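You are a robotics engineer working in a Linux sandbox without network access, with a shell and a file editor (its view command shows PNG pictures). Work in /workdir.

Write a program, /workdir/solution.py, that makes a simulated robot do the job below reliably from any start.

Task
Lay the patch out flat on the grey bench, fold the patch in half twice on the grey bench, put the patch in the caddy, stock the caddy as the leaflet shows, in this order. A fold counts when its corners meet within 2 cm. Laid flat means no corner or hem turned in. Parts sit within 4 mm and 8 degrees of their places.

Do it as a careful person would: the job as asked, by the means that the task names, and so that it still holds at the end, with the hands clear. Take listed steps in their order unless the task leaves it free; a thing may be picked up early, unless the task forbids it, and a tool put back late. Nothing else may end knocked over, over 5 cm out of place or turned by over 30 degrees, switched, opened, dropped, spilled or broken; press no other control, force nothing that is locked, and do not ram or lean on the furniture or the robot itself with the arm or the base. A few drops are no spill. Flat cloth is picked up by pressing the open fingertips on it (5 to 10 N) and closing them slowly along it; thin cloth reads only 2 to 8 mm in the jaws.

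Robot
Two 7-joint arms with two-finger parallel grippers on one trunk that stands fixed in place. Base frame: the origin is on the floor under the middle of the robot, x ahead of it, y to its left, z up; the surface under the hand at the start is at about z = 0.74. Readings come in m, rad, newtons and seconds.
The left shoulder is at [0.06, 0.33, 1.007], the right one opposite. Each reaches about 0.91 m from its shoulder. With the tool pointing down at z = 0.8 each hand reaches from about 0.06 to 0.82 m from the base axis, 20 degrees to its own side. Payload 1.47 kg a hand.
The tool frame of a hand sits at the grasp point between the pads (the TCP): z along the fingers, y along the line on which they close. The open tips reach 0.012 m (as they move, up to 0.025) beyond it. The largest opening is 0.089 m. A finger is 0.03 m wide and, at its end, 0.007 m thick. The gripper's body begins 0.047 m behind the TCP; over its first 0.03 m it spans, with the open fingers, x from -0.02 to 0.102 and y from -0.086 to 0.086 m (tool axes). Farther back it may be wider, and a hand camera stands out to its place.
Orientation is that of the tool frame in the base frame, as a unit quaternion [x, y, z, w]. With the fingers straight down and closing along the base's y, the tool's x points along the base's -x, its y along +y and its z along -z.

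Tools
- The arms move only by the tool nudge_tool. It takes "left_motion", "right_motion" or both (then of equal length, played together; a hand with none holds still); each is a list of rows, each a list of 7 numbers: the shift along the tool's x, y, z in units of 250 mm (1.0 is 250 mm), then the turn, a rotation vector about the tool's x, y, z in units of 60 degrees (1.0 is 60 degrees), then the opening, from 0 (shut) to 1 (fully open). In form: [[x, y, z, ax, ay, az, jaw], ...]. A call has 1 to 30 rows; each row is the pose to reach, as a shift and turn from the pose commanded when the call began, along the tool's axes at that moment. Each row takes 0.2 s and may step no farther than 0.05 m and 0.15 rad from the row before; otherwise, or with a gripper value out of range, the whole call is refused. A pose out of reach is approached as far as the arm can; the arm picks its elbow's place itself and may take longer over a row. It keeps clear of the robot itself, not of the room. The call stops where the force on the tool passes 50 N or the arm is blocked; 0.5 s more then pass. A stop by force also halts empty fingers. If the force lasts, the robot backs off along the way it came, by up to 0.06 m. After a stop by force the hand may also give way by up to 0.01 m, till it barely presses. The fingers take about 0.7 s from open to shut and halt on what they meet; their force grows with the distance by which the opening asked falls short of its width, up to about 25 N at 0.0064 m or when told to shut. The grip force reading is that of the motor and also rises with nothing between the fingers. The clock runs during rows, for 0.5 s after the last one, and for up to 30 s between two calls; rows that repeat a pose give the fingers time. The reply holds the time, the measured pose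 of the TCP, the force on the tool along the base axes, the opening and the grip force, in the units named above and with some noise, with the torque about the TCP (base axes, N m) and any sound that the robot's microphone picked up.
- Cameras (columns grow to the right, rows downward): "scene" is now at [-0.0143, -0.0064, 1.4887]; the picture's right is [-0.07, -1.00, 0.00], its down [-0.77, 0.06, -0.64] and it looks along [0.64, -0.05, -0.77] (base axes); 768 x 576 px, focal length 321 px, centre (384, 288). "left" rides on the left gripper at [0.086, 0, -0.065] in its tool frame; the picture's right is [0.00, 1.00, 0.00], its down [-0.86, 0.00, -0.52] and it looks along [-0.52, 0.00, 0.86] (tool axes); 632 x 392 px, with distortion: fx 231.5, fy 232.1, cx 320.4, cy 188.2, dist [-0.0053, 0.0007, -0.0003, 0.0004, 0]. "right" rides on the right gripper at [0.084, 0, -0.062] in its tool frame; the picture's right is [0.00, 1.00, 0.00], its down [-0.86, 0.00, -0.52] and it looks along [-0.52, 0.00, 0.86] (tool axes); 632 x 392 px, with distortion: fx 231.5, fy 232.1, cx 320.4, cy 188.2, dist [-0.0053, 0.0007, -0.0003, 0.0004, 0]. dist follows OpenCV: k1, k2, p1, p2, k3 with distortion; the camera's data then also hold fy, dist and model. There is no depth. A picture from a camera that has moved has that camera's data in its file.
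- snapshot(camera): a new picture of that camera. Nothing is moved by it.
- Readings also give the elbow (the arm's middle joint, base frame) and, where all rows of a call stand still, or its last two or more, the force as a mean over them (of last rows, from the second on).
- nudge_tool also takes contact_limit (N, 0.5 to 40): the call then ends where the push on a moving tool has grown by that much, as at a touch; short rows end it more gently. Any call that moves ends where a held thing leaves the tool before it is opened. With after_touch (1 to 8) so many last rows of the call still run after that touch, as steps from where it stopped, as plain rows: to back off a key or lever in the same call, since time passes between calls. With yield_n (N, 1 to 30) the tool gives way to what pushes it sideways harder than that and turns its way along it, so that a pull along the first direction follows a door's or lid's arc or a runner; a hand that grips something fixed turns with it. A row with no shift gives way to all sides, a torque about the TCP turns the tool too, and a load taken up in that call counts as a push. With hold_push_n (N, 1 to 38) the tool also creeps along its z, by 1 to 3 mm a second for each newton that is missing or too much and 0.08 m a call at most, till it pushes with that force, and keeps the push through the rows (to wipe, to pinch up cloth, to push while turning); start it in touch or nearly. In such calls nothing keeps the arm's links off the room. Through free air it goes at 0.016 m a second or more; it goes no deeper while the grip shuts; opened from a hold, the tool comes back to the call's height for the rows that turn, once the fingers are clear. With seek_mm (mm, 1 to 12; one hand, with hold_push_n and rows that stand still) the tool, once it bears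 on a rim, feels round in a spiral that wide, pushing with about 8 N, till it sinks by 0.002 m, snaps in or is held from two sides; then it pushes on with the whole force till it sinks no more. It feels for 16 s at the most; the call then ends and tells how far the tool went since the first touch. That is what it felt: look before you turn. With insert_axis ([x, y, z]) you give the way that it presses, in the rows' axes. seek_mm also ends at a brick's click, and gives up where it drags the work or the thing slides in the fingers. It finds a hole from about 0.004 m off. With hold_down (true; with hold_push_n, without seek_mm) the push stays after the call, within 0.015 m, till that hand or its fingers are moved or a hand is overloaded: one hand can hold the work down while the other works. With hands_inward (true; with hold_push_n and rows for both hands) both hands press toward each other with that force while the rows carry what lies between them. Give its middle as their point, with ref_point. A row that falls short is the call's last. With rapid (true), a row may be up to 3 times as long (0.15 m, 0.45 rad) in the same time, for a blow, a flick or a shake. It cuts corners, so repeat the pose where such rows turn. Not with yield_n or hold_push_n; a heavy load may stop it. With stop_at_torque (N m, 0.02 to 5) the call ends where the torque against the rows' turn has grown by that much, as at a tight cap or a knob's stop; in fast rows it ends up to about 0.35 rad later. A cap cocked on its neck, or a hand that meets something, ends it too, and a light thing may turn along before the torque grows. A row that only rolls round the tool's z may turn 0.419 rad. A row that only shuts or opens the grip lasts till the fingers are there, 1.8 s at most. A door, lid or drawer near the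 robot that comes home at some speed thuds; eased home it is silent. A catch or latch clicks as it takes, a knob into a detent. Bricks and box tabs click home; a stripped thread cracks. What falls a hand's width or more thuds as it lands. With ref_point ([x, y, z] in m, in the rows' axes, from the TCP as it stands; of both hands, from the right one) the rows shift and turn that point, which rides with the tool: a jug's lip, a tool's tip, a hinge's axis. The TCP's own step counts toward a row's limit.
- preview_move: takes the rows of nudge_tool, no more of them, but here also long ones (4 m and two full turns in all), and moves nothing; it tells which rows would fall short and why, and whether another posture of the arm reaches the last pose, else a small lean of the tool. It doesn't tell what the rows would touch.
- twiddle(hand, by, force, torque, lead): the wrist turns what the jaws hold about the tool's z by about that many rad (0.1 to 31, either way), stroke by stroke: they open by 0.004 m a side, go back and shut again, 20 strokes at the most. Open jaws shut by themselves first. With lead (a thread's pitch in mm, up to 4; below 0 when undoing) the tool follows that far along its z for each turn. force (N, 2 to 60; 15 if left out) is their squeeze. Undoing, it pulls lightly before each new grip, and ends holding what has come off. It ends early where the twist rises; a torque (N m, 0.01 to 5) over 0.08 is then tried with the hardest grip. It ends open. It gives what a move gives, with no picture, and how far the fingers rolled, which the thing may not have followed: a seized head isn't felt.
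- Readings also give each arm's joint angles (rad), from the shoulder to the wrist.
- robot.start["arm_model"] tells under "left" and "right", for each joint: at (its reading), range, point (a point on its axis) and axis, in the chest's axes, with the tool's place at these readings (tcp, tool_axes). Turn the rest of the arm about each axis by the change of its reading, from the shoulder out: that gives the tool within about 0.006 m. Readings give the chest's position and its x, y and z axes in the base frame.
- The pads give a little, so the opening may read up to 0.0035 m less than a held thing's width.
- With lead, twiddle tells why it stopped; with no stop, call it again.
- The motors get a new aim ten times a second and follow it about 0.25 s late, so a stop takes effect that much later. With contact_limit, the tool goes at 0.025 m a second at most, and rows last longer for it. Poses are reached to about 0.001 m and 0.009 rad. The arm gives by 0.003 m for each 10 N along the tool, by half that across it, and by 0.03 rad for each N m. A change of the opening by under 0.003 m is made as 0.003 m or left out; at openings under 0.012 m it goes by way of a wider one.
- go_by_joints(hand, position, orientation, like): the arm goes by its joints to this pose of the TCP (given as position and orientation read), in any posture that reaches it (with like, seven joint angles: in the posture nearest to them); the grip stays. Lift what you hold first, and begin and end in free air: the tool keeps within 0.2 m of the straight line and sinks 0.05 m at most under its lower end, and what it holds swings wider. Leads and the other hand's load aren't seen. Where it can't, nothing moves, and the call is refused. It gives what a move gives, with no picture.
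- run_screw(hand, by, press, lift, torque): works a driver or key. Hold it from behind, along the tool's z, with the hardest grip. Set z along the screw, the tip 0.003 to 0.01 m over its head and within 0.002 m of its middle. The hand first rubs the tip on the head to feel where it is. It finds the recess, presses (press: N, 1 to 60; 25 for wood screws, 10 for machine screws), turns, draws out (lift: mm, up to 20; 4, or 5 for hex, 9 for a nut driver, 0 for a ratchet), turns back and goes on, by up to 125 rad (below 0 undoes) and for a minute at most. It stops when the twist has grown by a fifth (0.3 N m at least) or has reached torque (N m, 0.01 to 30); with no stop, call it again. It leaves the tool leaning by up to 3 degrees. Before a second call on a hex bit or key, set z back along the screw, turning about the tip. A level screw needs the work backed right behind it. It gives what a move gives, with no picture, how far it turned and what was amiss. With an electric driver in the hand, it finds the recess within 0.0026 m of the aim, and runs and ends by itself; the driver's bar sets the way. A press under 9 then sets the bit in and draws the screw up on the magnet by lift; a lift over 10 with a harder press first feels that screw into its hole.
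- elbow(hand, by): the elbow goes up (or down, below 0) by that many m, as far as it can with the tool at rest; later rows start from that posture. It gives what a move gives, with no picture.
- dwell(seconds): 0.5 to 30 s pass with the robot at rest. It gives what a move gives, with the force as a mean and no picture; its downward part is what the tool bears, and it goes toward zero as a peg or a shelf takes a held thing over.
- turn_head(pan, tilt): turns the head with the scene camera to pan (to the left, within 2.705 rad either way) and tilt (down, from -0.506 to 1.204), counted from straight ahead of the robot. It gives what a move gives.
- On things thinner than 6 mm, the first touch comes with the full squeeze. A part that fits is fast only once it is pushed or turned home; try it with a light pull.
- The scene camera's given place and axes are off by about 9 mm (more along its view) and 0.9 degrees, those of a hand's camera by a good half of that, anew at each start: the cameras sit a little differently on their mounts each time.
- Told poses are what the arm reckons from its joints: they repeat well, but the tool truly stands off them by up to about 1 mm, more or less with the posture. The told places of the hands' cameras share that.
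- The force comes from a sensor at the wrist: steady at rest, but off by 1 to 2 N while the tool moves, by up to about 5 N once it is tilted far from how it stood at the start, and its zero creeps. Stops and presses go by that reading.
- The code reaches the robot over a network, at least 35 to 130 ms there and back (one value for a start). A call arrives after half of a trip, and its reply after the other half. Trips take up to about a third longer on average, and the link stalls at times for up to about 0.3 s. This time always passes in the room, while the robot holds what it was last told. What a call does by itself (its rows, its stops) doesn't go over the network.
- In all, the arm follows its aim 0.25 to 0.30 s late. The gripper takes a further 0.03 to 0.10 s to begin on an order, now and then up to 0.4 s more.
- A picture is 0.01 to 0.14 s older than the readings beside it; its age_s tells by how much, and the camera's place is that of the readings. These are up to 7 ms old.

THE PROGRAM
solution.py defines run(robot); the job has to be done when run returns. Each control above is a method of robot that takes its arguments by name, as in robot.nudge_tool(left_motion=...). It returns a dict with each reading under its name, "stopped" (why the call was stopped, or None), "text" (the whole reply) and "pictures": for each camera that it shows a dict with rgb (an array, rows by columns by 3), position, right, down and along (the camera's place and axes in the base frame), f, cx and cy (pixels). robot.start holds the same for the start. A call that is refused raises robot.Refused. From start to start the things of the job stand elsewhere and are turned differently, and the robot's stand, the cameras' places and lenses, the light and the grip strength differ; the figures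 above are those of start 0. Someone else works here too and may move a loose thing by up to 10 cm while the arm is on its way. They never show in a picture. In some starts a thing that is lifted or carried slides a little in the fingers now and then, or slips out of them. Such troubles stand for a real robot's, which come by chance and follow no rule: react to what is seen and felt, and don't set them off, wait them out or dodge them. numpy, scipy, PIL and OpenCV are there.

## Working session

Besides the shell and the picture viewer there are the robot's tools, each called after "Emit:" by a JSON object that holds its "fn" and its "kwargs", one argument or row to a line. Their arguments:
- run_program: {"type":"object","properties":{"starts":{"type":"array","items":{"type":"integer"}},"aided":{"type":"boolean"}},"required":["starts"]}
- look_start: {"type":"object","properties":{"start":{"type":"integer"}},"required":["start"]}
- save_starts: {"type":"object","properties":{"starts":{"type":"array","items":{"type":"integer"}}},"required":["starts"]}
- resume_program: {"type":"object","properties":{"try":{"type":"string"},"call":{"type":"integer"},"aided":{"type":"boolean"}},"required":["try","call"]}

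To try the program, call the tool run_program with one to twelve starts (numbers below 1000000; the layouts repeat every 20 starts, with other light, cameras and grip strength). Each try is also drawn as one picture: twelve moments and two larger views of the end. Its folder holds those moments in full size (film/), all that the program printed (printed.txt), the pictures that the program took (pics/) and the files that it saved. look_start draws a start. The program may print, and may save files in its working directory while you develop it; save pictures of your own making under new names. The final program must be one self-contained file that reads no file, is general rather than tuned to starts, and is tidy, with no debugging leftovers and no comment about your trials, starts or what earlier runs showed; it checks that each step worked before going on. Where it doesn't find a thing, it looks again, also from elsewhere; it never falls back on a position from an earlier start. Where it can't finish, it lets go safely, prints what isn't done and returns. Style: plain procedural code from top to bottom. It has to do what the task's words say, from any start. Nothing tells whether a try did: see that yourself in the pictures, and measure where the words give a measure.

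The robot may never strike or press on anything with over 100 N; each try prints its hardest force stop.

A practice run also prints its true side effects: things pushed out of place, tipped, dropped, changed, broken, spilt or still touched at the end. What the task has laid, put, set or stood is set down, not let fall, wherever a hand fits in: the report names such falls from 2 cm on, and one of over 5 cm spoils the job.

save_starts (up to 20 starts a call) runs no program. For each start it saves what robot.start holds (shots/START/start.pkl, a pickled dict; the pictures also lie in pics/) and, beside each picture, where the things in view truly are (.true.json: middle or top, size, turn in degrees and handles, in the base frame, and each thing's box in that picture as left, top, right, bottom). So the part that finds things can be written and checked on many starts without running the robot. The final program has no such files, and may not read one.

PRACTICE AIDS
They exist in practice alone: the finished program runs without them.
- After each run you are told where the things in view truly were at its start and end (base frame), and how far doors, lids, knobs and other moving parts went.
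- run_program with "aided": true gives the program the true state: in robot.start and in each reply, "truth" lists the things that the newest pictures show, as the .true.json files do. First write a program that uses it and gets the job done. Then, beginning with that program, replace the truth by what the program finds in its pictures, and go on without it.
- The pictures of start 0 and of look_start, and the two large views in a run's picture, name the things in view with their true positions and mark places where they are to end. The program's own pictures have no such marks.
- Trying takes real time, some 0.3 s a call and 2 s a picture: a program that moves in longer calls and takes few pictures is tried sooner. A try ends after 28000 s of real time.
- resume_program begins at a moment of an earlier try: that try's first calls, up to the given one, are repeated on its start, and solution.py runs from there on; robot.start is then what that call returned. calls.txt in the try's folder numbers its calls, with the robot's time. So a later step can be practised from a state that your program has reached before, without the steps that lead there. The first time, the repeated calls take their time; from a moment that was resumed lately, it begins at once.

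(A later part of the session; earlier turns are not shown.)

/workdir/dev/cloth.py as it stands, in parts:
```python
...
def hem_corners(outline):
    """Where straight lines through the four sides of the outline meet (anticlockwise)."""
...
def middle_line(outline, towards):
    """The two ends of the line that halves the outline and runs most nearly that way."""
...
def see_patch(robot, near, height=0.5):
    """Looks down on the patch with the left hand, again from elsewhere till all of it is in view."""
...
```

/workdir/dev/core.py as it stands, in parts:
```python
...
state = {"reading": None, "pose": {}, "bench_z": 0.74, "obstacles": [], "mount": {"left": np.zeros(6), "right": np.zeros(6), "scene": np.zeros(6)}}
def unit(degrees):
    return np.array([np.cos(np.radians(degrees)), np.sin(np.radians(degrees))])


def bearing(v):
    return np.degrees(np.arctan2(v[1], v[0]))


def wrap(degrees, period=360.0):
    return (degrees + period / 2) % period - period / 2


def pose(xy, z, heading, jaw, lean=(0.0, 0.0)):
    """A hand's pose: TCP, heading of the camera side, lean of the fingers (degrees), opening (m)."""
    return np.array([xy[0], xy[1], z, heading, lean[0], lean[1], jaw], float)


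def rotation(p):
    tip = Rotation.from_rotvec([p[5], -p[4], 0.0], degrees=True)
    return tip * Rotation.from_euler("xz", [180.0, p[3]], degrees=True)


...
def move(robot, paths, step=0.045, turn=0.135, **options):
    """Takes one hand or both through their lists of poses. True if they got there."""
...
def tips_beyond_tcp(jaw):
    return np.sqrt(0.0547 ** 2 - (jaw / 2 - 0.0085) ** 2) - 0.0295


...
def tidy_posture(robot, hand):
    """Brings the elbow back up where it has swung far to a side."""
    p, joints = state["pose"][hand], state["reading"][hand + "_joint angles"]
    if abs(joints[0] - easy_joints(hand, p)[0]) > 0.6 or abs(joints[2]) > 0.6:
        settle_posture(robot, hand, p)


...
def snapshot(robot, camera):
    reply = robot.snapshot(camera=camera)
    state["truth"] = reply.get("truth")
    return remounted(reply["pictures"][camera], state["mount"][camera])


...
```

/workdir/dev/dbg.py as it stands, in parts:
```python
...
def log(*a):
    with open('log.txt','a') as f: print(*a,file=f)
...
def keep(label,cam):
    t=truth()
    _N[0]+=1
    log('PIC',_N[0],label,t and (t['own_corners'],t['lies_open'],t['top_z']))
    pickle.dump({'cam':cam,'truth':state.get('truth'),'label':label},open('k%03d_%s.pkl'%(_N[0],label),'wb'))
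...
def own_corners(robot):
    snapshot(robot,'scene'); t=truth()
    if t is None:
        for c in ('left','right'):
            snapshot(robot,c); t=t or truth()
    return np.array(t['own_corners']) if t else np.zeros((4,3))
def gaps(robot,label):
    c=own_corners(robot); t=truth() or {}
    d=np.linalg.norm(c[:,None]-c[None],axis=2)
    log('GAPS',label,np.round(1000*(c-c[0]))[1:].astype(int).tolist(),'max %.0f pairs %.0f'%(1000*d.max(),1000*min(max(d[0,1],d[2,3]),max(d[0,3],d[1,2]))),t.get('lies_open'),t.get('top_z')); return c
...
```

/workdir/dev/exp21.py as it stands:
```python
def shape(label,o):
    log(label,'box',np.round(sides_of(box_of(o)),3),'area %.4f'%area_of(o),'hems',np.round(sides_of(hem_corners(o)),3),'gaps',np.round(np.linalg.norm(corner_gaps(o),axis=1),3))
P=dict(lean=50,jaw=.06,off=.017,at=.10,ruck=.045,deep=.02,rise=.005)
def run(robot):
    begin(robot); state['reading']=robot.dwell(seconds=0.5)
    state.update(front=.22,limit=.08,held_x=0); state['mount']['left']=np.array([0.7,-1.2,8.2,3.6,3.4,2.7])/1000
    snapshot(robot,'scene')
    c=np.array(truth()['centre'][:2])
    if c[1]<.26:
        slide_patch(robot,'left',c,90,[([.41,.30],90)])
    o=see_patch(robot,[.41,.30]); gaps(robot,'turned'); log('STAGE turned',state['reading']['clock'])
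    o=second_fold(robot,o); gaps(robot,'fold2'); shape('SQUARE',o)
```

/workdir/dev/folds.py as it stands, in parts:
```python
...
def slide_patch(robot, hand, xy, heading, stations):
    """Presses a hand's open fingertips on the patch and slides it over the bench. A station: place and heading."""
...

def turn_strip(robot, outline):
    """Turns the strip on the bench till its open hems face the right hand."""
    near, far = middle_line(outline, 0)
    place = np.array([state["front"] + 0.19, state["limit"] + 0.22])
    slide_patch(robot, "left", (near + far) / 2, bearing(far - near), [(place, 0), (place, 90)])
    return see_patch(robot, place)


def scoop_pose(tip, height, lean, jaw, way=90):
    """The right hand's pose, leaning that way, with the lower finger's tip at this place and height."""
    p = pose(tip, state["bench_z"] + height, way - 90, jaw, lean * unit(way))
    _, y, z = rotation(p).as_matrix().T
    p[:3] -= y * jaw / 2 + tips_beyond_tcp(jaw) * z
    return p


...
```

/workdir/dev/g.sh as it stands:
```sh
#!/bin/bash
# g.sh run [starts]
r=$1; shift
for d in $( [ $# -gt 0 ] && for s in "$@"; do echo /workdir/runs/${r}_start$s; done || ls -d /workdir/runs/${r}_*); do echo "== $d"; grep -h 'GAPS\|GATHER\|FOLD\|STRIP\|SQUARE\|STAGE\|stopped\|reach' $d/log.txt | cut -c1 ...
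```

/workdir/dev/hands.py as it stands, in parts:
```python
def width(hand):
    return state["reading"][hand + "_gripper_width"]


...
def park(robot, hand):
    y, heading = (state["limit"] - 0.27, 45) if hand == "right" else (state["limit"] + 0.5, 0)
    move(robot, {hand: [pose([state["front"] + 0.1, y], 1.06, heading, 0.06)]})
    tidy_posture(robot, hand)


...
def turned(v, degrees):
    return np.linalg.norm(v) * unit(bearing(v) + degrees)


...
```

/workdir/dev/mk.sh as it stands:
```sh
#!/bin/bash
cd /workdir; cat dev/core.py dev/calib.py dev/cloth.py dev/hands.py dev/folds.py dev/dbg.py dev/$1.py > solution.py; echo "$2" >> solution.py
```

View /tmp/m.png

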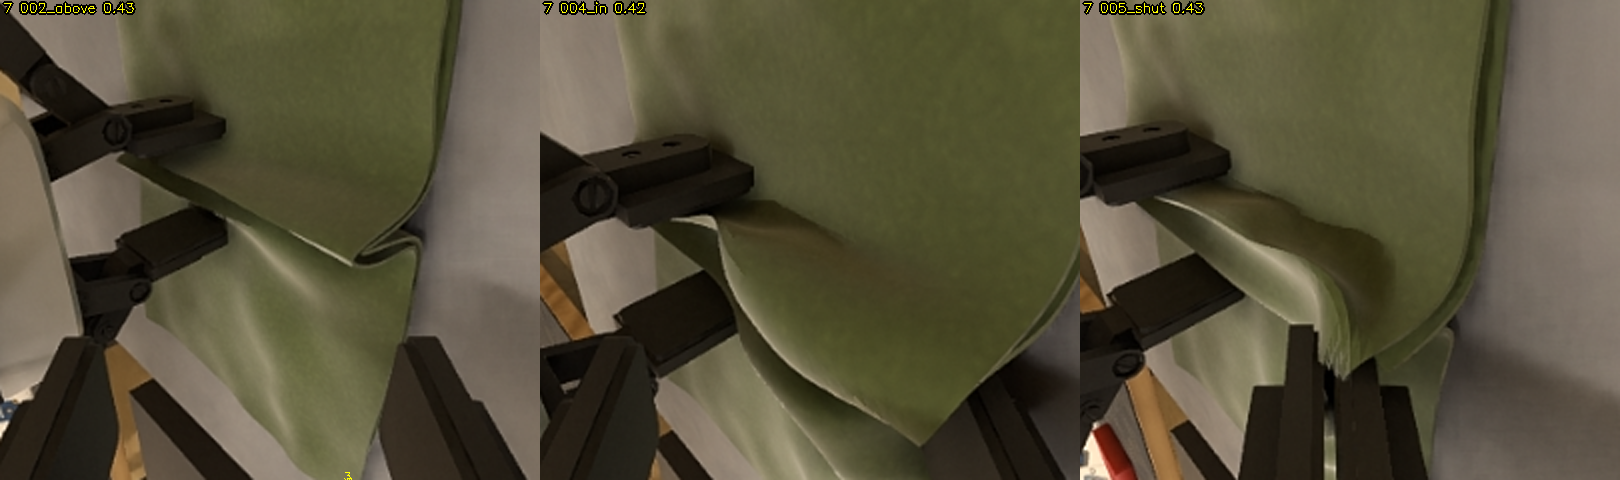

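```bash
cd /workdir; cp dev/folds.py dev/folds_041.py; python3 - <<'E'
s=open('dev/folds.py').read()
i=s.index('def turn_strip')
s=s[:i]+'''def scoop_pose(hand, tip, height, lean, jaw):
    """A hand's pose, pointing down and toward the other hand, with the lower finger's tip at this place and height."""
    side = INWARD[hand]
    p = pose(tip, state["bench_z"] + height, 0, jaw, (0, side * lean))
    _, y, z = rotation(p).as_matrix().T
    p[:3] -= side * y * jaw / 2 + tips_beyond_tcp(jaw) * z
    return p


def sweep(robot, tips, stations, **options):
    """Takes scooping hands through stations: ahead of and inward from their tips' places, height, lean and opening."""
    return move(robot, {hand: [scoop_pose(hand, tip + [ahead, INWARD[hand] * inward], height, lean, jaw)
                               for ahead, inward, height, lean, jaw in stations] for hand, tip in tips.items()}, **options)


def scoop(robot, corners):
    """Takes corners that stand out over the bench's front edge by their faces: a finger dips beside each, goes under it
    and raises it, then the other shuts on it. Gives the places of the fingertips."""
    tips = {hand: np.array([state["front"] - 0.023, y + INWARD[hand] * 0.021]) for hand, y in corners.items()}
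    sweep(robot, tips, [(0, -0.08, 0.15, 45, 0.066), (0, -0.06, 0.02, 45, 0.066)])
    sweep(robot, tips, [(0, -0.026, -0.033, 45, 0.066), (0, -0.003, -0.033, 45, 0.066)], step=0.015, contact_limit=6)
    for hand in tips: keep('dipped', snapshot(robot, hand))  #D
    sweep(robot, tips, [(0, 0, 0.004, 45, 0.045)], step=0.008)
    sweep(robot, tips, [(0, 0, 0.006, 45, jaw) for jaw in (0.036, 0.027, 0.018, 0.009, 0, 0, 0)])
    for hand in tips: keep('shut', snapshot(robot, hand)); log('GATHER scoop', hand, width(hand), state['reading'][hand + '_grip_force'])  #D
    return tips


def slide_to_edge(robot, hand, outline, y):
    """Slides the patch square to the bench till its near end stands out over the front edge, the right corner at y."""
    corners = hem_corners(outline)
    k = np.argmin(corners @ unit(45))
    middle, turn = corners.mean(0), wrap(bearing(corners[(k + 1) % 4] - corners[k]) + bearing(corners[k - 2] - corners[k - 1]), 180) / 2
    place = [state["front"] - OVERHANG, y] + turned(middle - corners[k], -turn)
    slide_patch(robot, hand, middle, turn, [(place, 0)])
    log('GAPS true', own_corners(robot).tolist(), state["front"] - OVERHANG, y)  #D
    return np.linalg.norm(corners[(k + 1) % 4] - corners[k]), np.linalg.norm(corners[k - 1] - corners[k])


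def turn_strip(robot, outline):
    """Turns the strip on the bench till its open hems face the right hand."""
    near, far = middle_line(outline, 0)
    place = np.array([state["front"] + 0.19, max(0.3, state["limit"] + 0.2)])
    slide_patch(robot, "left", (near + far) / 2, bearing(far - near), [(place, 0), (place, 90)])
    return see_patch(robot, place)


def second_fold(robot, outline):
    y = max(0.22, state["limit"] + 0.12)
    length, breadth = slide_to_edge(robot, "left", outline, y)
    log('FOLD2', length, breadth)  #D
    tips = scoop(robot, {"right": y, "left": y + breadth})
    sweep(robot, tips, [(0.03, 0, 0.06, 50, 0), (0.12, 0, 0.2, 65, 0), (0.16, 0, 0.35, 65, 0), (-0.025, 0, 0.35, 65, 0), (-0.025, 0, 0.23, 65, 0)])
    gaps(robot, 'hang'); keep('hang', snapshot(robot, 'scene'))  #D
    far = 0.25
    sweep(robot, tips, [(0.1, 0, 0.19, 65, 0), (0.2, 0, 0.13, 60, 0), (far, 0, 0.12, 60, 0)], step=0.03)
    log('GAPS true', own_corners(robot).tolist(), tips, length); keep('drawn', snapshot(robot, 'scene'))  #D
    end = far - length + P['short']
    sweep(robot, tips, [(end + ahead, 0, height, lean, 0) for ahead, height, lean in
                        ((0.14, 0.135, 60), (0.07, 0.09, 55), (0.02, 0.035, 50), (0, 0.012, 45))], step=0.02)
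    log('GAPS true', own_corners(robot).tolist(), end); gaps(robot, 'down'); keep('down', snapshot(robot, 'right')); keep('down', snapshot(robot, 'left'))  #D
    sweep(robot, tips, [(end, 0, 0.012, 45, 0.02), (end, -0.015, 0.014, 42, 0.02), (end, -0.035, 0.035, 35, 0.02), (end, -0.04, 0.17, 10, 0.02)], step=0.02)
    park(robot, "right")
    return see_patch(robot, [state["front"] + 0.12, y + 0.08])


def put_in_caddy(robot, outline, tray):
    y = max([state["limit"] + 0.06] + [xy[1] + 0.15 for xy, _, _ in state["obstacles"] if xy[0] < state["front"] + 0.12])
    park(robot, "left")
    slide_to_edge(robot, "right", outline, y)
    gaps(robot, 'slid')  #D
    tips = scoop(robot, {"right": y})
    sweep(robot, tips, [(0.02, 0.02, 0.08, 25, 0), (0.07, 0.07, 0.2, 0, 0), (0.07, 0.07, 0.33, 0, 0)])
    tips = {"right": tray + [-0.069, -0.049]}
    sweep(robot, tips, [(0.135, 0.135, 0.33, 0, 0)])
    tidy_posture(robot, "right")
    gaps(robot, 'carried')  #D
    sweep(robot, tips, [(ahead, ahead, height, lean, 0) for ahead, height, lean in
                        ((0.135, 0.22, 0), (0.113, 0.176, 0), (0.064, 0.106, 10), (0.014, 0.041, 25), (0, 0.02, 28))], step=0.03)
    gaps(robot, 'down'); keep('down', snapshot(robot, 'right'))  #D
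    sweep(robot, tips, [(0, 0, 0.02, 28, 0.02), (0, -0.015, 0.024, 25, 0.02), (0, -0.035, 0.04, 20, 0.02), (0, -0.035, 0.17, 0, 0.02)], step=0.02)
    return True

'''
s='INWARD = {"left": -1, "right": 1}\nOVERHANG = 0.034\n\n\n'+s
open('dev/folds.py','w').write(s)
E
sed -i "s/^P=dict.*/P=dict(short=.10)/; s/    if c\[1\]<.26:/    if 0:/; s/o=see_patch(robot,\[.41,.30\])/o=see_patch(robot,c)/" dev/exp21.py; dev/mk.sh exp21; python3 -c "import solution"
```

```text
(no output)
```

Emit:
{"fn": "resume_program", "kwargs": {
  "try": "runs/032_start7",
  "call": 112,
  "aided": true
}}

```text
start 7: the program ran to its end; ended at 262 s after 37 calls; force stops 0; side effects: none; picture: runs/042_start7/film.png
truly, at the start (base frame, m): patch middle [0.401, 0.213, 0.762], its own corners [[0.393, 0.223, 0.741], [0.321, 0.15, 0.772], [0.363, 0.206, 0.804], [0.527, 0.302, 0.742]], 23% lying open; grey bench top [0.575, -0.05, 0.74], turned -90.0 degrees; caddy top [0.393, -0.38, 0.746], turned -90.0 degrees; eyelet tin middle [0.521, -0.182, 0.76], turned 57.0 degrees; needle case middle [0.413, -0.069, 0.771], turned -149.0 degrees; twine spool middle [0.338, -0.131, 0.768], turned 158.0 degrees; beeswax block middle [0.289, 0.02, 0.761], turned 22.0 degrees; pole splint middle [0.343, -0.209, 0.773], turned -75.0 degrees; seam sealer bottle middle [0.46, -0.141, 0.775], turned 117.0 degrees; patch tape roll middle [0.49, -0.049, 0.755], turned -45.0 degrees; caddy middle [0.425, -0.38, 0.762], turned -90.0 degrees; leaflet middle [0.778, -0.34, 0.873], turned -86.0 degrees
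truly, at the end (base frame, m): patch middle [0.323, 0.298, 0.744], its own corners [[0.26, 0.232, 0.742], [0.262, 0.23, 0.741], [0.238, 0.205, 0.743], [0.238, 0.207, 0.741]], 30% lying open; grey bench top [0.575, -0.05, 0.74], turned -90.0 degrees; caddy top [0.393, -0.38, 0.746], turned -90.0 degrees; eyelet tin middle [0.521, -0.182, 0.76], turned 57.0 degrees; needle case middle [0.413, -0.069, 0.771], turned -149.0 degrees; twine spool middle [0.338, -0.131, 0.768], turned 158.0 degrees; beeswax block middle [0.289, 0.02, 0.761], turned 22.0 degrees; pole splint middle [0.343, -0.209, 0.773], turned -75.0 degrees; seam sealer bottle middle [0.46, -0.141, 0.775], turned 117.0 degrees; patch tape roll middle [0.49, -0.049, 0.755], turned -45.0 degrees; caddy middle [0.425, -0.38, 0.762], turned -90.0 degrees
```

```bash
cd /workdir; dev/g.sh 042 | sed -E 's/ [rl] \[0.*q\[[^]]*\]//' ; python3 dev/km.py /tmp/m.png 4 0.63 runs/042_start7/k*.pkl
```

```text
== /workdir/runs/042_start7
GAPS turned [[-1, 2, 3], [-318, 13, 0], [-317, 15, -1]] max 318 pairs 4 0.51 0.749
STAGE turned 212.3
GAPS true [[0.507, 0.213, 0.742], [0.507, 0.215, 0.745], [0.195, 0.21, 0.736], [0.196, 0.212, 0.735]] 0.186 0.22
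FOLD2 0.31567301742686144 0.16238943430112054
GATHER scoop right 0.0032 6.7
GATHER scoop left 0.0029 27.8
GAPS hang [[12, 3, -1], [1, -23, 303], [2, -19, 301]] max 305 pairs 12 0.08 0.985
GAPS true [[0.261, 0.234, 0.742], [0.262, 0.233, 0.741], [0.452, 0.212, 0.878], [0.452, 0.215, 0.875]] {'right': array([0.197, 0.241]), 'left': array([0.197     , 0.36138943])} 0.31567301742686144
GAPS true [[0.259, 0.234, 0.742], [0.261, 0.233, 0.741], [0.241, 0.219, 0.778], [0.242, 0.22, 0.775]] 0.03432698257313857
GAPS down [[2, -1, -1], [-18, -15, 36], [-17, -14, 33]] max 44 pairs 3 0.29 0.778
GAPS fold2 [[2, -2, -1], [-22, -27, 1], [-22, -25, -1]] max 35 pairs 3 0.3 0.757
SQUARE box [0.187 0.177 0.187 0.177] area 0.0295 hems [0.189 0.166 0.169 0.176] gaps [0.022 0.007 0.009 0.018]
```

View /tmp/m.png

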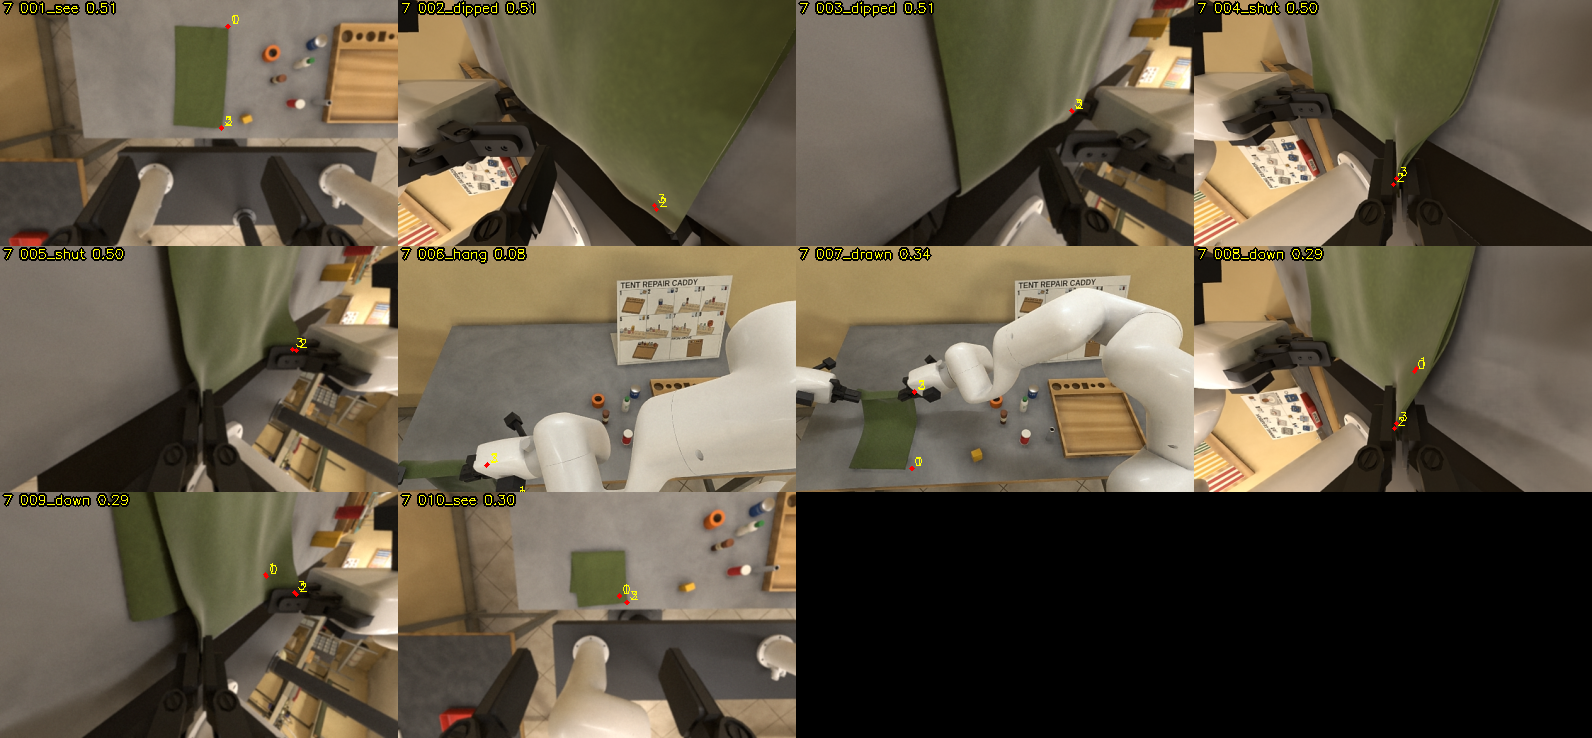

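```bash
cd /workdir; ls; cat dev/core.py
```

```text
dev
pics
runs
shots
solution.py
start0
import numpy as np
import cv2
from scipy import ndimage, optimize, sparse
from scipy.spatial.transform import Rotation

SHOULDER = {"left": np.array([0.06, 0.33]), "right": np.array([0.06, -0.33])}
JAW_MAX = 0.0887
SHOULDER_Z = 1.007
state = {"reading": None, "pose": {}, "bench_z": 0.74, "obstacles": [], "mount": {"left": np.zeros(6), "right": np.zeros(6), "scene": np.zeros(6)}}


def unit(degrees):
    return np.array([np.cos(np.radians(degrees)), np.sin(np.radians(degrees))])


def bearing(v):
    return np.degrees(np.arctan2(v[1], v[0]))


def wrap(degrees, period=360.0):
    return (degrees + period / 2) % period - period / 2


def pose(xy, z, heading, jaw, lean=(0.0, 0.0)):
    """A hand's pose: TCP, heading of the camera side, lean of the fingers (degrees), opening (m)."""
    return np.array([xy[0], xy[1], z, heading, lean[0], lean[1], jaw], float)


def rotation(p):
    tip = Rotation.from_rotvec([p[5], -p[4], 0.0], degrees=True)
    return tip * Rotation.from_euler("xz", [180.0, p[3]], degrees=True)


def azimuth(hand, xy):
    return bearing(np.asarray(xy[:2]) - SHOULDER[hand])


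def measured(hand):
    """The pose that the hand reads, with the opening that it was last told."""
    reading, told = state["reading"], state["pose"][hand]
    turn = Rotation.from_quat(reading[hand + "_orientation"])
    z = turn.apply([0, 0, 1.0])
    lean = np.degrees(np.arccos(np.clip(-z[2], -1, 1))) * z[:2] / max(np.hypot(z[0], z[1]), 1e-9)
    x = (Rotation.from_rotvec([-lean[1], lean[0], 0.0], degrees=True) * turn).apply([1.0, 0, 0])
    return np.array([*reading[hand + "_position"], told[3] + wrap(bearing(x) - told[3]), *lean, told[6]])


def changed(p, **new):
    q = p.copy()
    places = {"xy": slice(0, 2), "z": 2, "heading": 3, "lean": slice(4, 6), "jaw": 6}
    for name, value in new.items():
        q[places[name]] = value
    return q


def rows_for(hand, poses):
    here = measured(hand)
    back = rotation(here).inv()
    return [[*(back.apply(p[:3] - here[:3]) / 0.25), *((back * rotation(p)).as_rotvec(degrees=True) / 60),
             float(np.clip(p[6] / JAW_MAX, 0, 1))] for p in poses]


def move(robot, paths, step=0.045, turn=0.135, **options):
    """Takes one hand or both through their lists of poses. True if they got there."""
    paths = {hand: [measured(hand)] + list(path) for hand, path in paths.items()}
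    fine = {hand: [] for hand in paths}
    for k in range(1, len(next(iter(paths.values())))):
        count = 1
        for path in paths.values():
            d = path[k] - path[k - 1]
            angle = np.radians(np.hypot(d[4], d[5]) + abs(d[3]))
            count = max(count, int(np.ceil(max(np.linalg.norm(d[:3]) / step, angle / turn))))
        for hand, path in paths.items():
            fine[hand] += [path[k - 1] + (path[k] - path[k - 1]) * (i + 1) / count for i in range(count)]
    total = len(next(iter(fine.values())))
    for first in range(0, total, 30):
        rows = {hand + "_motion": rows_for(hand, poses[first:first + 30]) for hand, poses in fine.items()}
        state["reading"] = robot.nudge_tool(**rows, **options)
        for hand, poses in fine.items():
            state["pose"][hand] = poses[first:first + 30][-1]
        trace(paths)
        if state["reading"]["stopped"] or "out of reach" in state["reading"]["text"]:
            return False
    return True


def tips_beyond_tcp(jaw):
    return np.sqrt(0.0547 ** 2 - (jaw / 2 - 0.0085) ** 2) - 0.0295


def easy_joints(hand, p):
    """Joint angles near to those that hold a pose with the elbow up and the wrist's turn in mid range."""
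    sign, az = -1 if hand == "left" else 1, azimuth(hand, p)
    return [sign * float(np.radians(az)), -0.1, 0.0, 1.95, 0.0, 1.3, -sign * float(np.radians(p[3] - az))]


def settle_posture(robot, hand, p):
    """Goes by the joints to a pose, in the easy posture."""
    try:
        state["reading"] = robot.go_by_joints(hand=hand, position=p[:3].tolist(), orientation=rotation(p).as_quat().tolist(),
                                              like=easy_joints(hand, p))
        state["pose"][hand] = changed(p, jaw=state["pose"][hand][6])
        trace([hand])
    except robot.Refused:
        log('REFUSED', hand)  #D
        move(robot, {hand: [p]})


def tidy_posture(robot, hand):
    """Brings the elbow back up where it has swung far to a side."""
    p, joints = state["pose"][hand], state["reading"][hand + "_joint angles"]
    if abs(joints[0] - easy_joints(hand, p)[0]) > 0.6 or abs(joints[2]) > 0.6:
        settle_posture(robot, hand, p)


def project(cam, points):
    d = np.asarray(points, float) - cam["position"]
    depth = np.maximum(d @ cam["along"], 1e-3)
    x, y = d @ cam["right"] / depth, d @ cam["down"] / depth
    if "dist" in cam:
        k1, k2, p1, p2, _ = cam["dist"]
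        r2 = np.minimum(x * x + y * y, 4.0)
        gain = 1 + k1 * r2 + k2 * r2 * r2
        x, y = (x * gain + 2 * p1 * x * y + p2 * (r2 + 2 * x * x), y * gain + 2 * p2 * x * y + p1 * (r2 + 2 * y * y))
    return np.stack([cam["cx"] + cam["f"] * x, cam["cy"] + cam.get("fy", cam["f"]) * y], -1)


def plan_view(cam, origin, shape, pitch, z, image=None):
    """The picture as seen on the level plane z: rows run along the base's x, columns along its y."""
    x, y = np.meshgrid(origin[0] + pitch * np.arange(shape[0]), origin[1] + pitch * np.arange(shape[1]), indexing="ij")
    uv = project(cam, np.stack([x, y, np.full(x.shape, z)], -1)).astype(np.float32)
    return cv2.remap(cam["rgb"] if image is None else image, uv[..., 0], uv[..., 1], cv2.INTER_LINEAR)


def snapshot(robot, camera):
    reply = robot.snapshot(camera=camera)
    state["truth"] = reply.get("truth")
    return remounted(reply["pictures"][camera], state["mount"][camera])


def wrist_span(hand, p):
    """How far the wrist stands from the shoulder at this pose."""
    z = rotation(p).apply([0, 0, 1.0])
    v = p[:3] - 0.247 * z - [*SHOULDER[hand], SHOULDER_Z]
    return np.hypot(v @ z, np.linalg.norm(np.cross(v, z)) - 0.076)


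def brushes_parts(p):
    """Whether the gripper's body would touch the top of a part that stands on the bench."""
    for place, radius, top in state["obstacles"]:
        x, y, z = rotation(p).inv().apply([*place, state["bench_z"] + top] - p[:3])
        if -0.03 - radius < x < 0.11 + radius and abs(y) < 0.09 + radius and z < -0.04:
            return True
    return False


def tips_at(hand, xy, height, heading, jaw, lean=(0.0, 0.0), level=False):
    """The pose with the fingertips over xy, so high above the bench. The hand leans as far as its reach and the parts
    ask; with level, only in the way that keeps both tips equally high."""
    out, best = unit(heading if level else azimuth(hand, xy)), None
    most = 16 if height < 0.1 else 36
    for extra in sorted(range(-60, 62, 2), key=abs):
        p = pose(xy, state["bench_z"] + height, heading, jaw, np.asarray(lean) + extra * out)
        x, y, z = rotation(p).as_matrix().T
        p[:3] -= tips_beyond_tcp(jaw) * z
        p[2] += 0.015 * abs(x[2]) + (jaw / 2 + 0.007) * abs(y[2])
        cramped = 0.27 - np.linalg.norm((p[:3] - 0.247 * z)[:2] - SHOULDER[hand])
        fault = 10 * max(wrist_span(hand, p) - 0.632, 0) + max(cramped, 0) + 0.05 * brushes_parts(p) + (-x[2] > np.sin(np.radians(most)))
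        if best is None or fault < best[0] - 0.002:
            best = fault, p
        if fault == 0:
            break
    return best[1]


def look(robot, hand, p):
    """Takes the hand to a pose, lets it come to rest and takes a picture."""
    move(robot, {hand: [p, p, p]})
    return snapshot(robot, hand)
```

```bash
cd /workdir; cat dev/calib.py dev/cloth.py
```

```text
def rays(cam, uv):
    """Unit rays through pixels, in the camera's own axes (right, down, along)."""
    matrix = np.array([[cam["f"], 0, cam["cx"]], [0, cam.get("fy", cam["f"]), cam["cy"]], [0, 0, 1.0]])
    xy = cv2.undistortPoints(np.asarray(uv, float).reshape(-1, 1, 2), matrix, np.asarray(cam.get("dist", np.zeros(5)), float))
    v = np.column_stack([xy.reshape(-1, 2), np.ones(len(xy))])
    return v / np.linalg.norm(v, axis=1, keepdims=True)


def axes(cam):
    return np.array([cam["right"], cam["down"], cam["along"]])


def remounted(cam, error):
    """The camera's data with the error of its mount (shift and turn, in its own axes) taken out."""
    right, down, along = Rotation.from_rotvec(error[3:]).as_matrix().T @ axes(cam)
    return dict(cam, position=cam["position"] + error[:3] @ axes(cam), right=right, down=down, along=along)


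def meeting_points(places, directions, track, count):
    """For each track, the point nearest to all of its rays."""
    across = np.eye(3) - directions[:, :, None] * directions[:, None, :]
    lhs, rhs = np.tile(1e-9 * np.eye(3), (count, 1, 1)), np.zeros((count, 3))
    np.add.at(lhs, track, across)
    np.add.at(rhs, track, np.einsum("nij,nj->ni", across, places))
    return np.linalg.solve(lhs, rhs[..., None])[..., 0]


def mount_error(cams):
    """Finds how a hand camera sits off its told mount: the rays to a feature from all views must meet."""
    sift, view, ray, looks = cv2.SIFT_create(1500, contrastThreshold=0.012, enable_precise_upscale=True), [], [], []
    for k, cam in enumerate(cams):
        points, look = sift.detectAndCompute(cv2.cvtColor(cam["rgb"], cv2.COLOR_RGB2GRAY), None)
        small = [n for n, p in enumerate(points) if p.size < 10]
        view += [k] * len(small)
        ray.append(rays(cam, [points[n].pt for n in small]))
        looks.append(np.sqrt(look[small] / look[small].sum(1, keepdims=True)))
    view, ray, first = np.array(view), np.vstack(ray), np.cumsum([0] + [len(look) for look in looks])
    pairs = np.array([(first[i] + a.queryIdx, first[j] + a.trainIdx) for i in range(len(cams)) for j in range(i)
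                      for a, b in cv2.BFMatcher().knnMatch(looks[i], looks[j], k=2) if a.distance < 0.82 * b.distance])

    def misses(error, seen, track):
        views = [remounted(cam, error) for cam in cams]
        places = np.array([v["position"] for v in views])[view[seen]]
        directions = np.einsum("nk,nkl->nl", ray[seen], np.array([axes(v) for v in views])[view[seen]])
        reach = meeting_points(places, directions, track, track.max() + 1)[track] - places
        depth = np.maximum(np.sum(reach * directions, 1), 1e-3)
        return cams[0]["f"] * (reach / depth[:, None] - directions), depth

    def worst(error, seen, track):
        miss, depth = misses(error, seen, track)
        size = np.where((depth > 0.12) & (depth < 2.5), np.linalg.norm(miss, axis=1), np.inf)
        return ndimage.maximum(size, track, track)

    error, prior = np.zeros(6), np.array([0.005] * 3 + [0.008] * 3)
    for gate, scale in ((8.0, 1.0), (2.0, 0.4), (0.9, 0.2), (0.7, 0.2)):
        good = pairs[worst(error, pairs.ravel(), np.arange(pairs.size) // 2)[::2] < gate]
        graph = sparse.coo_matrix((np.ones(len(good)), good.T), (len(view), len(view)))
        seen = np.unique(good)
        track = np.unique(sparse.csgraph.connected_components(graph, directed=False)[1][seen], return_inverse=True)[1]
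        fits = worst(error, seen, track) < 2 * gate
        seen, track = seen[fits], np.unique(track[fits], return_inverse=True)[1]
        fit = optimize.least_squares(lambda e: np.r_[misses(e, seen, track)[0].ravel(), 0.1 * e / prior], error,
                                     x_scale=prior, loss="cauchy", f_scale=scale, max_nfev=30)
        error = fit.x
    log('mount', np.round(1000*error,1), len(seen), np.round(250*np.sqrt(np.diag(np.linalg.inv(fit.jac.T@fit.jac))),2))
    return error


SIDE = 0.32
PITCH = 0.001


def greenness(rgb):
    """Colour of each pixel against the bench's grey: log of green over red and of green over blue."""
    logs = np.log(cv2.GaussianBlur(rgb, (0, 0), 0.7).astype(np.float32) + 4)
    a, b = logs[..., 1] - logs[..., 0], logs[..., 1] - logs[..., 2]
    grey = (np.abs(a) < 0.3) & (np.abs(b) < 0.3) & (rgb[..., 1] > 65)
    return a - np.median(a[grey]), b - np.median(b[grey])


def cloth_pixels(rgb):
    a, b = greenness(rgb)
    green = ndimage.binary_opening((a > 0.03) & (a + b > 0.26) & (b > 0.1) & (rgb[..., 1] > 18), iterations=1)
    labels, count = ndimage.label(green)
    if not count:
        return green
    blob = labels == 1 + np.argmax(np.bincount(labels.ravel())[1:])
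    return ndimage.binary_fill_holes(blob | ndimage.binary_closing(blob, iterations=3))


def hidden_pixels(cam):
    """The rim of a hand camera's picture and the part that the open fingers cover."""
    hidden = np.ones(cam["rgb"].shape[:2], np.uint8)
    clear = [(3, 3), (628, 3), (628, 330), (520, 330), (440, 222), (385, 222), (385, 335), (255, 335), (255, 222),
             (200, 222), (120, 330), (3, 330)]
    return cv2.fillPoly(hidden, [np.array(clear)], 0).astype(bool)


def outline_of(cam, z):
    """The patch's outline on the level z, anticlockwise, and whether the picture shows all of it."""
    pixels = cloth_pixels(cam["rgb"])
    if pixels.sum() < 400:
        return None, False
    origin = cam["position"][:2] - 0.55
    plan = plan_view(cam, origin, (1100, 1100), PITCH, z, cv2.GaussianBlur(pixels.astype(np.float32), (0, 0), 0.7)) > 0.5
    contours = cv2.findContours(plan.astype(np.uint8), cv2.RETR_EXTERNAL, cv2.CHAIN_APPROX_NONE)[0]
    if not contours:
        return None, False
    outline = origin + PITCH * max(contours, key=cv2.contourArea)[:, 0, ::-1]
    if cv2.contourArea(outline.astype(np.float32), True) < 0:
        outline = outline[::-1]
    return outline, not (pixels & hidden_pixels(cam)).any()


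def area_of(outline):
    return cv2.contourArea(outline.astype(np.float32))


def middle_of(outline):
    m = cv2.moments((outline * 1000).astype(np.float32))
    return np.array([m["m10"], m["m01"]]) / m["m00"] / 1000


def inside(outline, xy):
    """How far a point lies inside the outline (below 0: outside)."""
    return cv2.pointPolygonTest(outline.astype(np.float32), (float(xy[0]), float(xy[1])), True)


def box_of(outline):
    """Corners (anticlockwise) of the smallest rectangle round the outline."""
    box = cv2.boxPoints(cv2.minAreaRect((outline * 1000).astype(np.float32))).astype(float) / 1000
    return box if cv2.contourArea(box.astype(np.float32), True) > 0 else box[::-1]


def sides_of(polygon):
    return np.linalg.norm(np.roll(polygon, -1, 0) - polygon, axis=1)


def corners_of(outline):
    """The four points of the outline that reach farthest into the corners of its box."""
    box = box_of(outline)
    ways = [unit(bearing(box[k] - box[k - 1])) + unit(bearing(box[k] - box[(k + 1) % 4])) for k in range(4)]
    return np.array([outline[outline @ way > (outline @ way).max() - 0.001].mean(0) for way in ways])


def hem_corners(outline):
    """Where straight lines through the four sides of the outline meet (anticlockwise)."""
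    box, lines = box_of(outline), []
    for a, b in zip(box, np.roll(box, -1, 0)):
        along = (outline - a) @ (b - a) / np.sum((b - a) ** 2)
        side = outline[(np.abs(along - 0.5) < 0.36) & ((outline - a) @ unit(bearing(b - a) + 90) < 0.05)]
        if len(side) < 10:
            return box
        dx, dy, x, y = cv2.fitLine((1000 * side).astype(np.float32), cv2.DIST_HUBER, 0, 0.01, 0.001).ravel()
        lines.append([-dy, dx, (dx * y - dy * x) / 1000])
    lines = np.array(lines, float)
    return np.array([np.linalg.solve(lines[[k - 1, k], :2], lines[[k - 1, k], 2]) for k in range(4)])


def middle_line(outline, towards):
    """The two ends of the line that halves the outline and runs most nearly that way."""
    corners = hem_corners(outline)
    middles = (corners + np.roll(corners, 1, 0)) / 2
    k = np.argmax([unit(bearing(middles[n - 2] - middles[n])) @ unit(towards) for n in range(4)])
    centre, line = middles.mean(0), bearing(middles[k - 2] - middles[k])
    along = (outline[np.abs((outline - centre) @ unit(line + 90)) < 0.025] - centre) @ unit(line)
    return centre + np.median(along[along < 0]) * unit(line), centre + np.median(along[along > 0]) * unit(line)


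def see_patch(robot, near, height=0.5):
    """Looks down on the patch with the left hand, again from elsewhere till all of it is in view."""
    near = np.array(near, float)
    for attempt in range(4):
        cam = look(robot, "left", pose(near - [0.21 * height, 0], state["bench_z"] + height - 0.093, 0, JAW_MAX, (22, 0)))
        outline, whole = outline_of(cam, state["bench_z"] + 0.003)
        if whole:
            keep('see', cam)  #D
            tidy_posture(robot, "left")
            return outline
        if outline is not None:
            near = (outline.min(0) + outline.max(0)) / 2 - [0.02, 0]
        height = min(height + 0.05, 0.58)
    return outline
```

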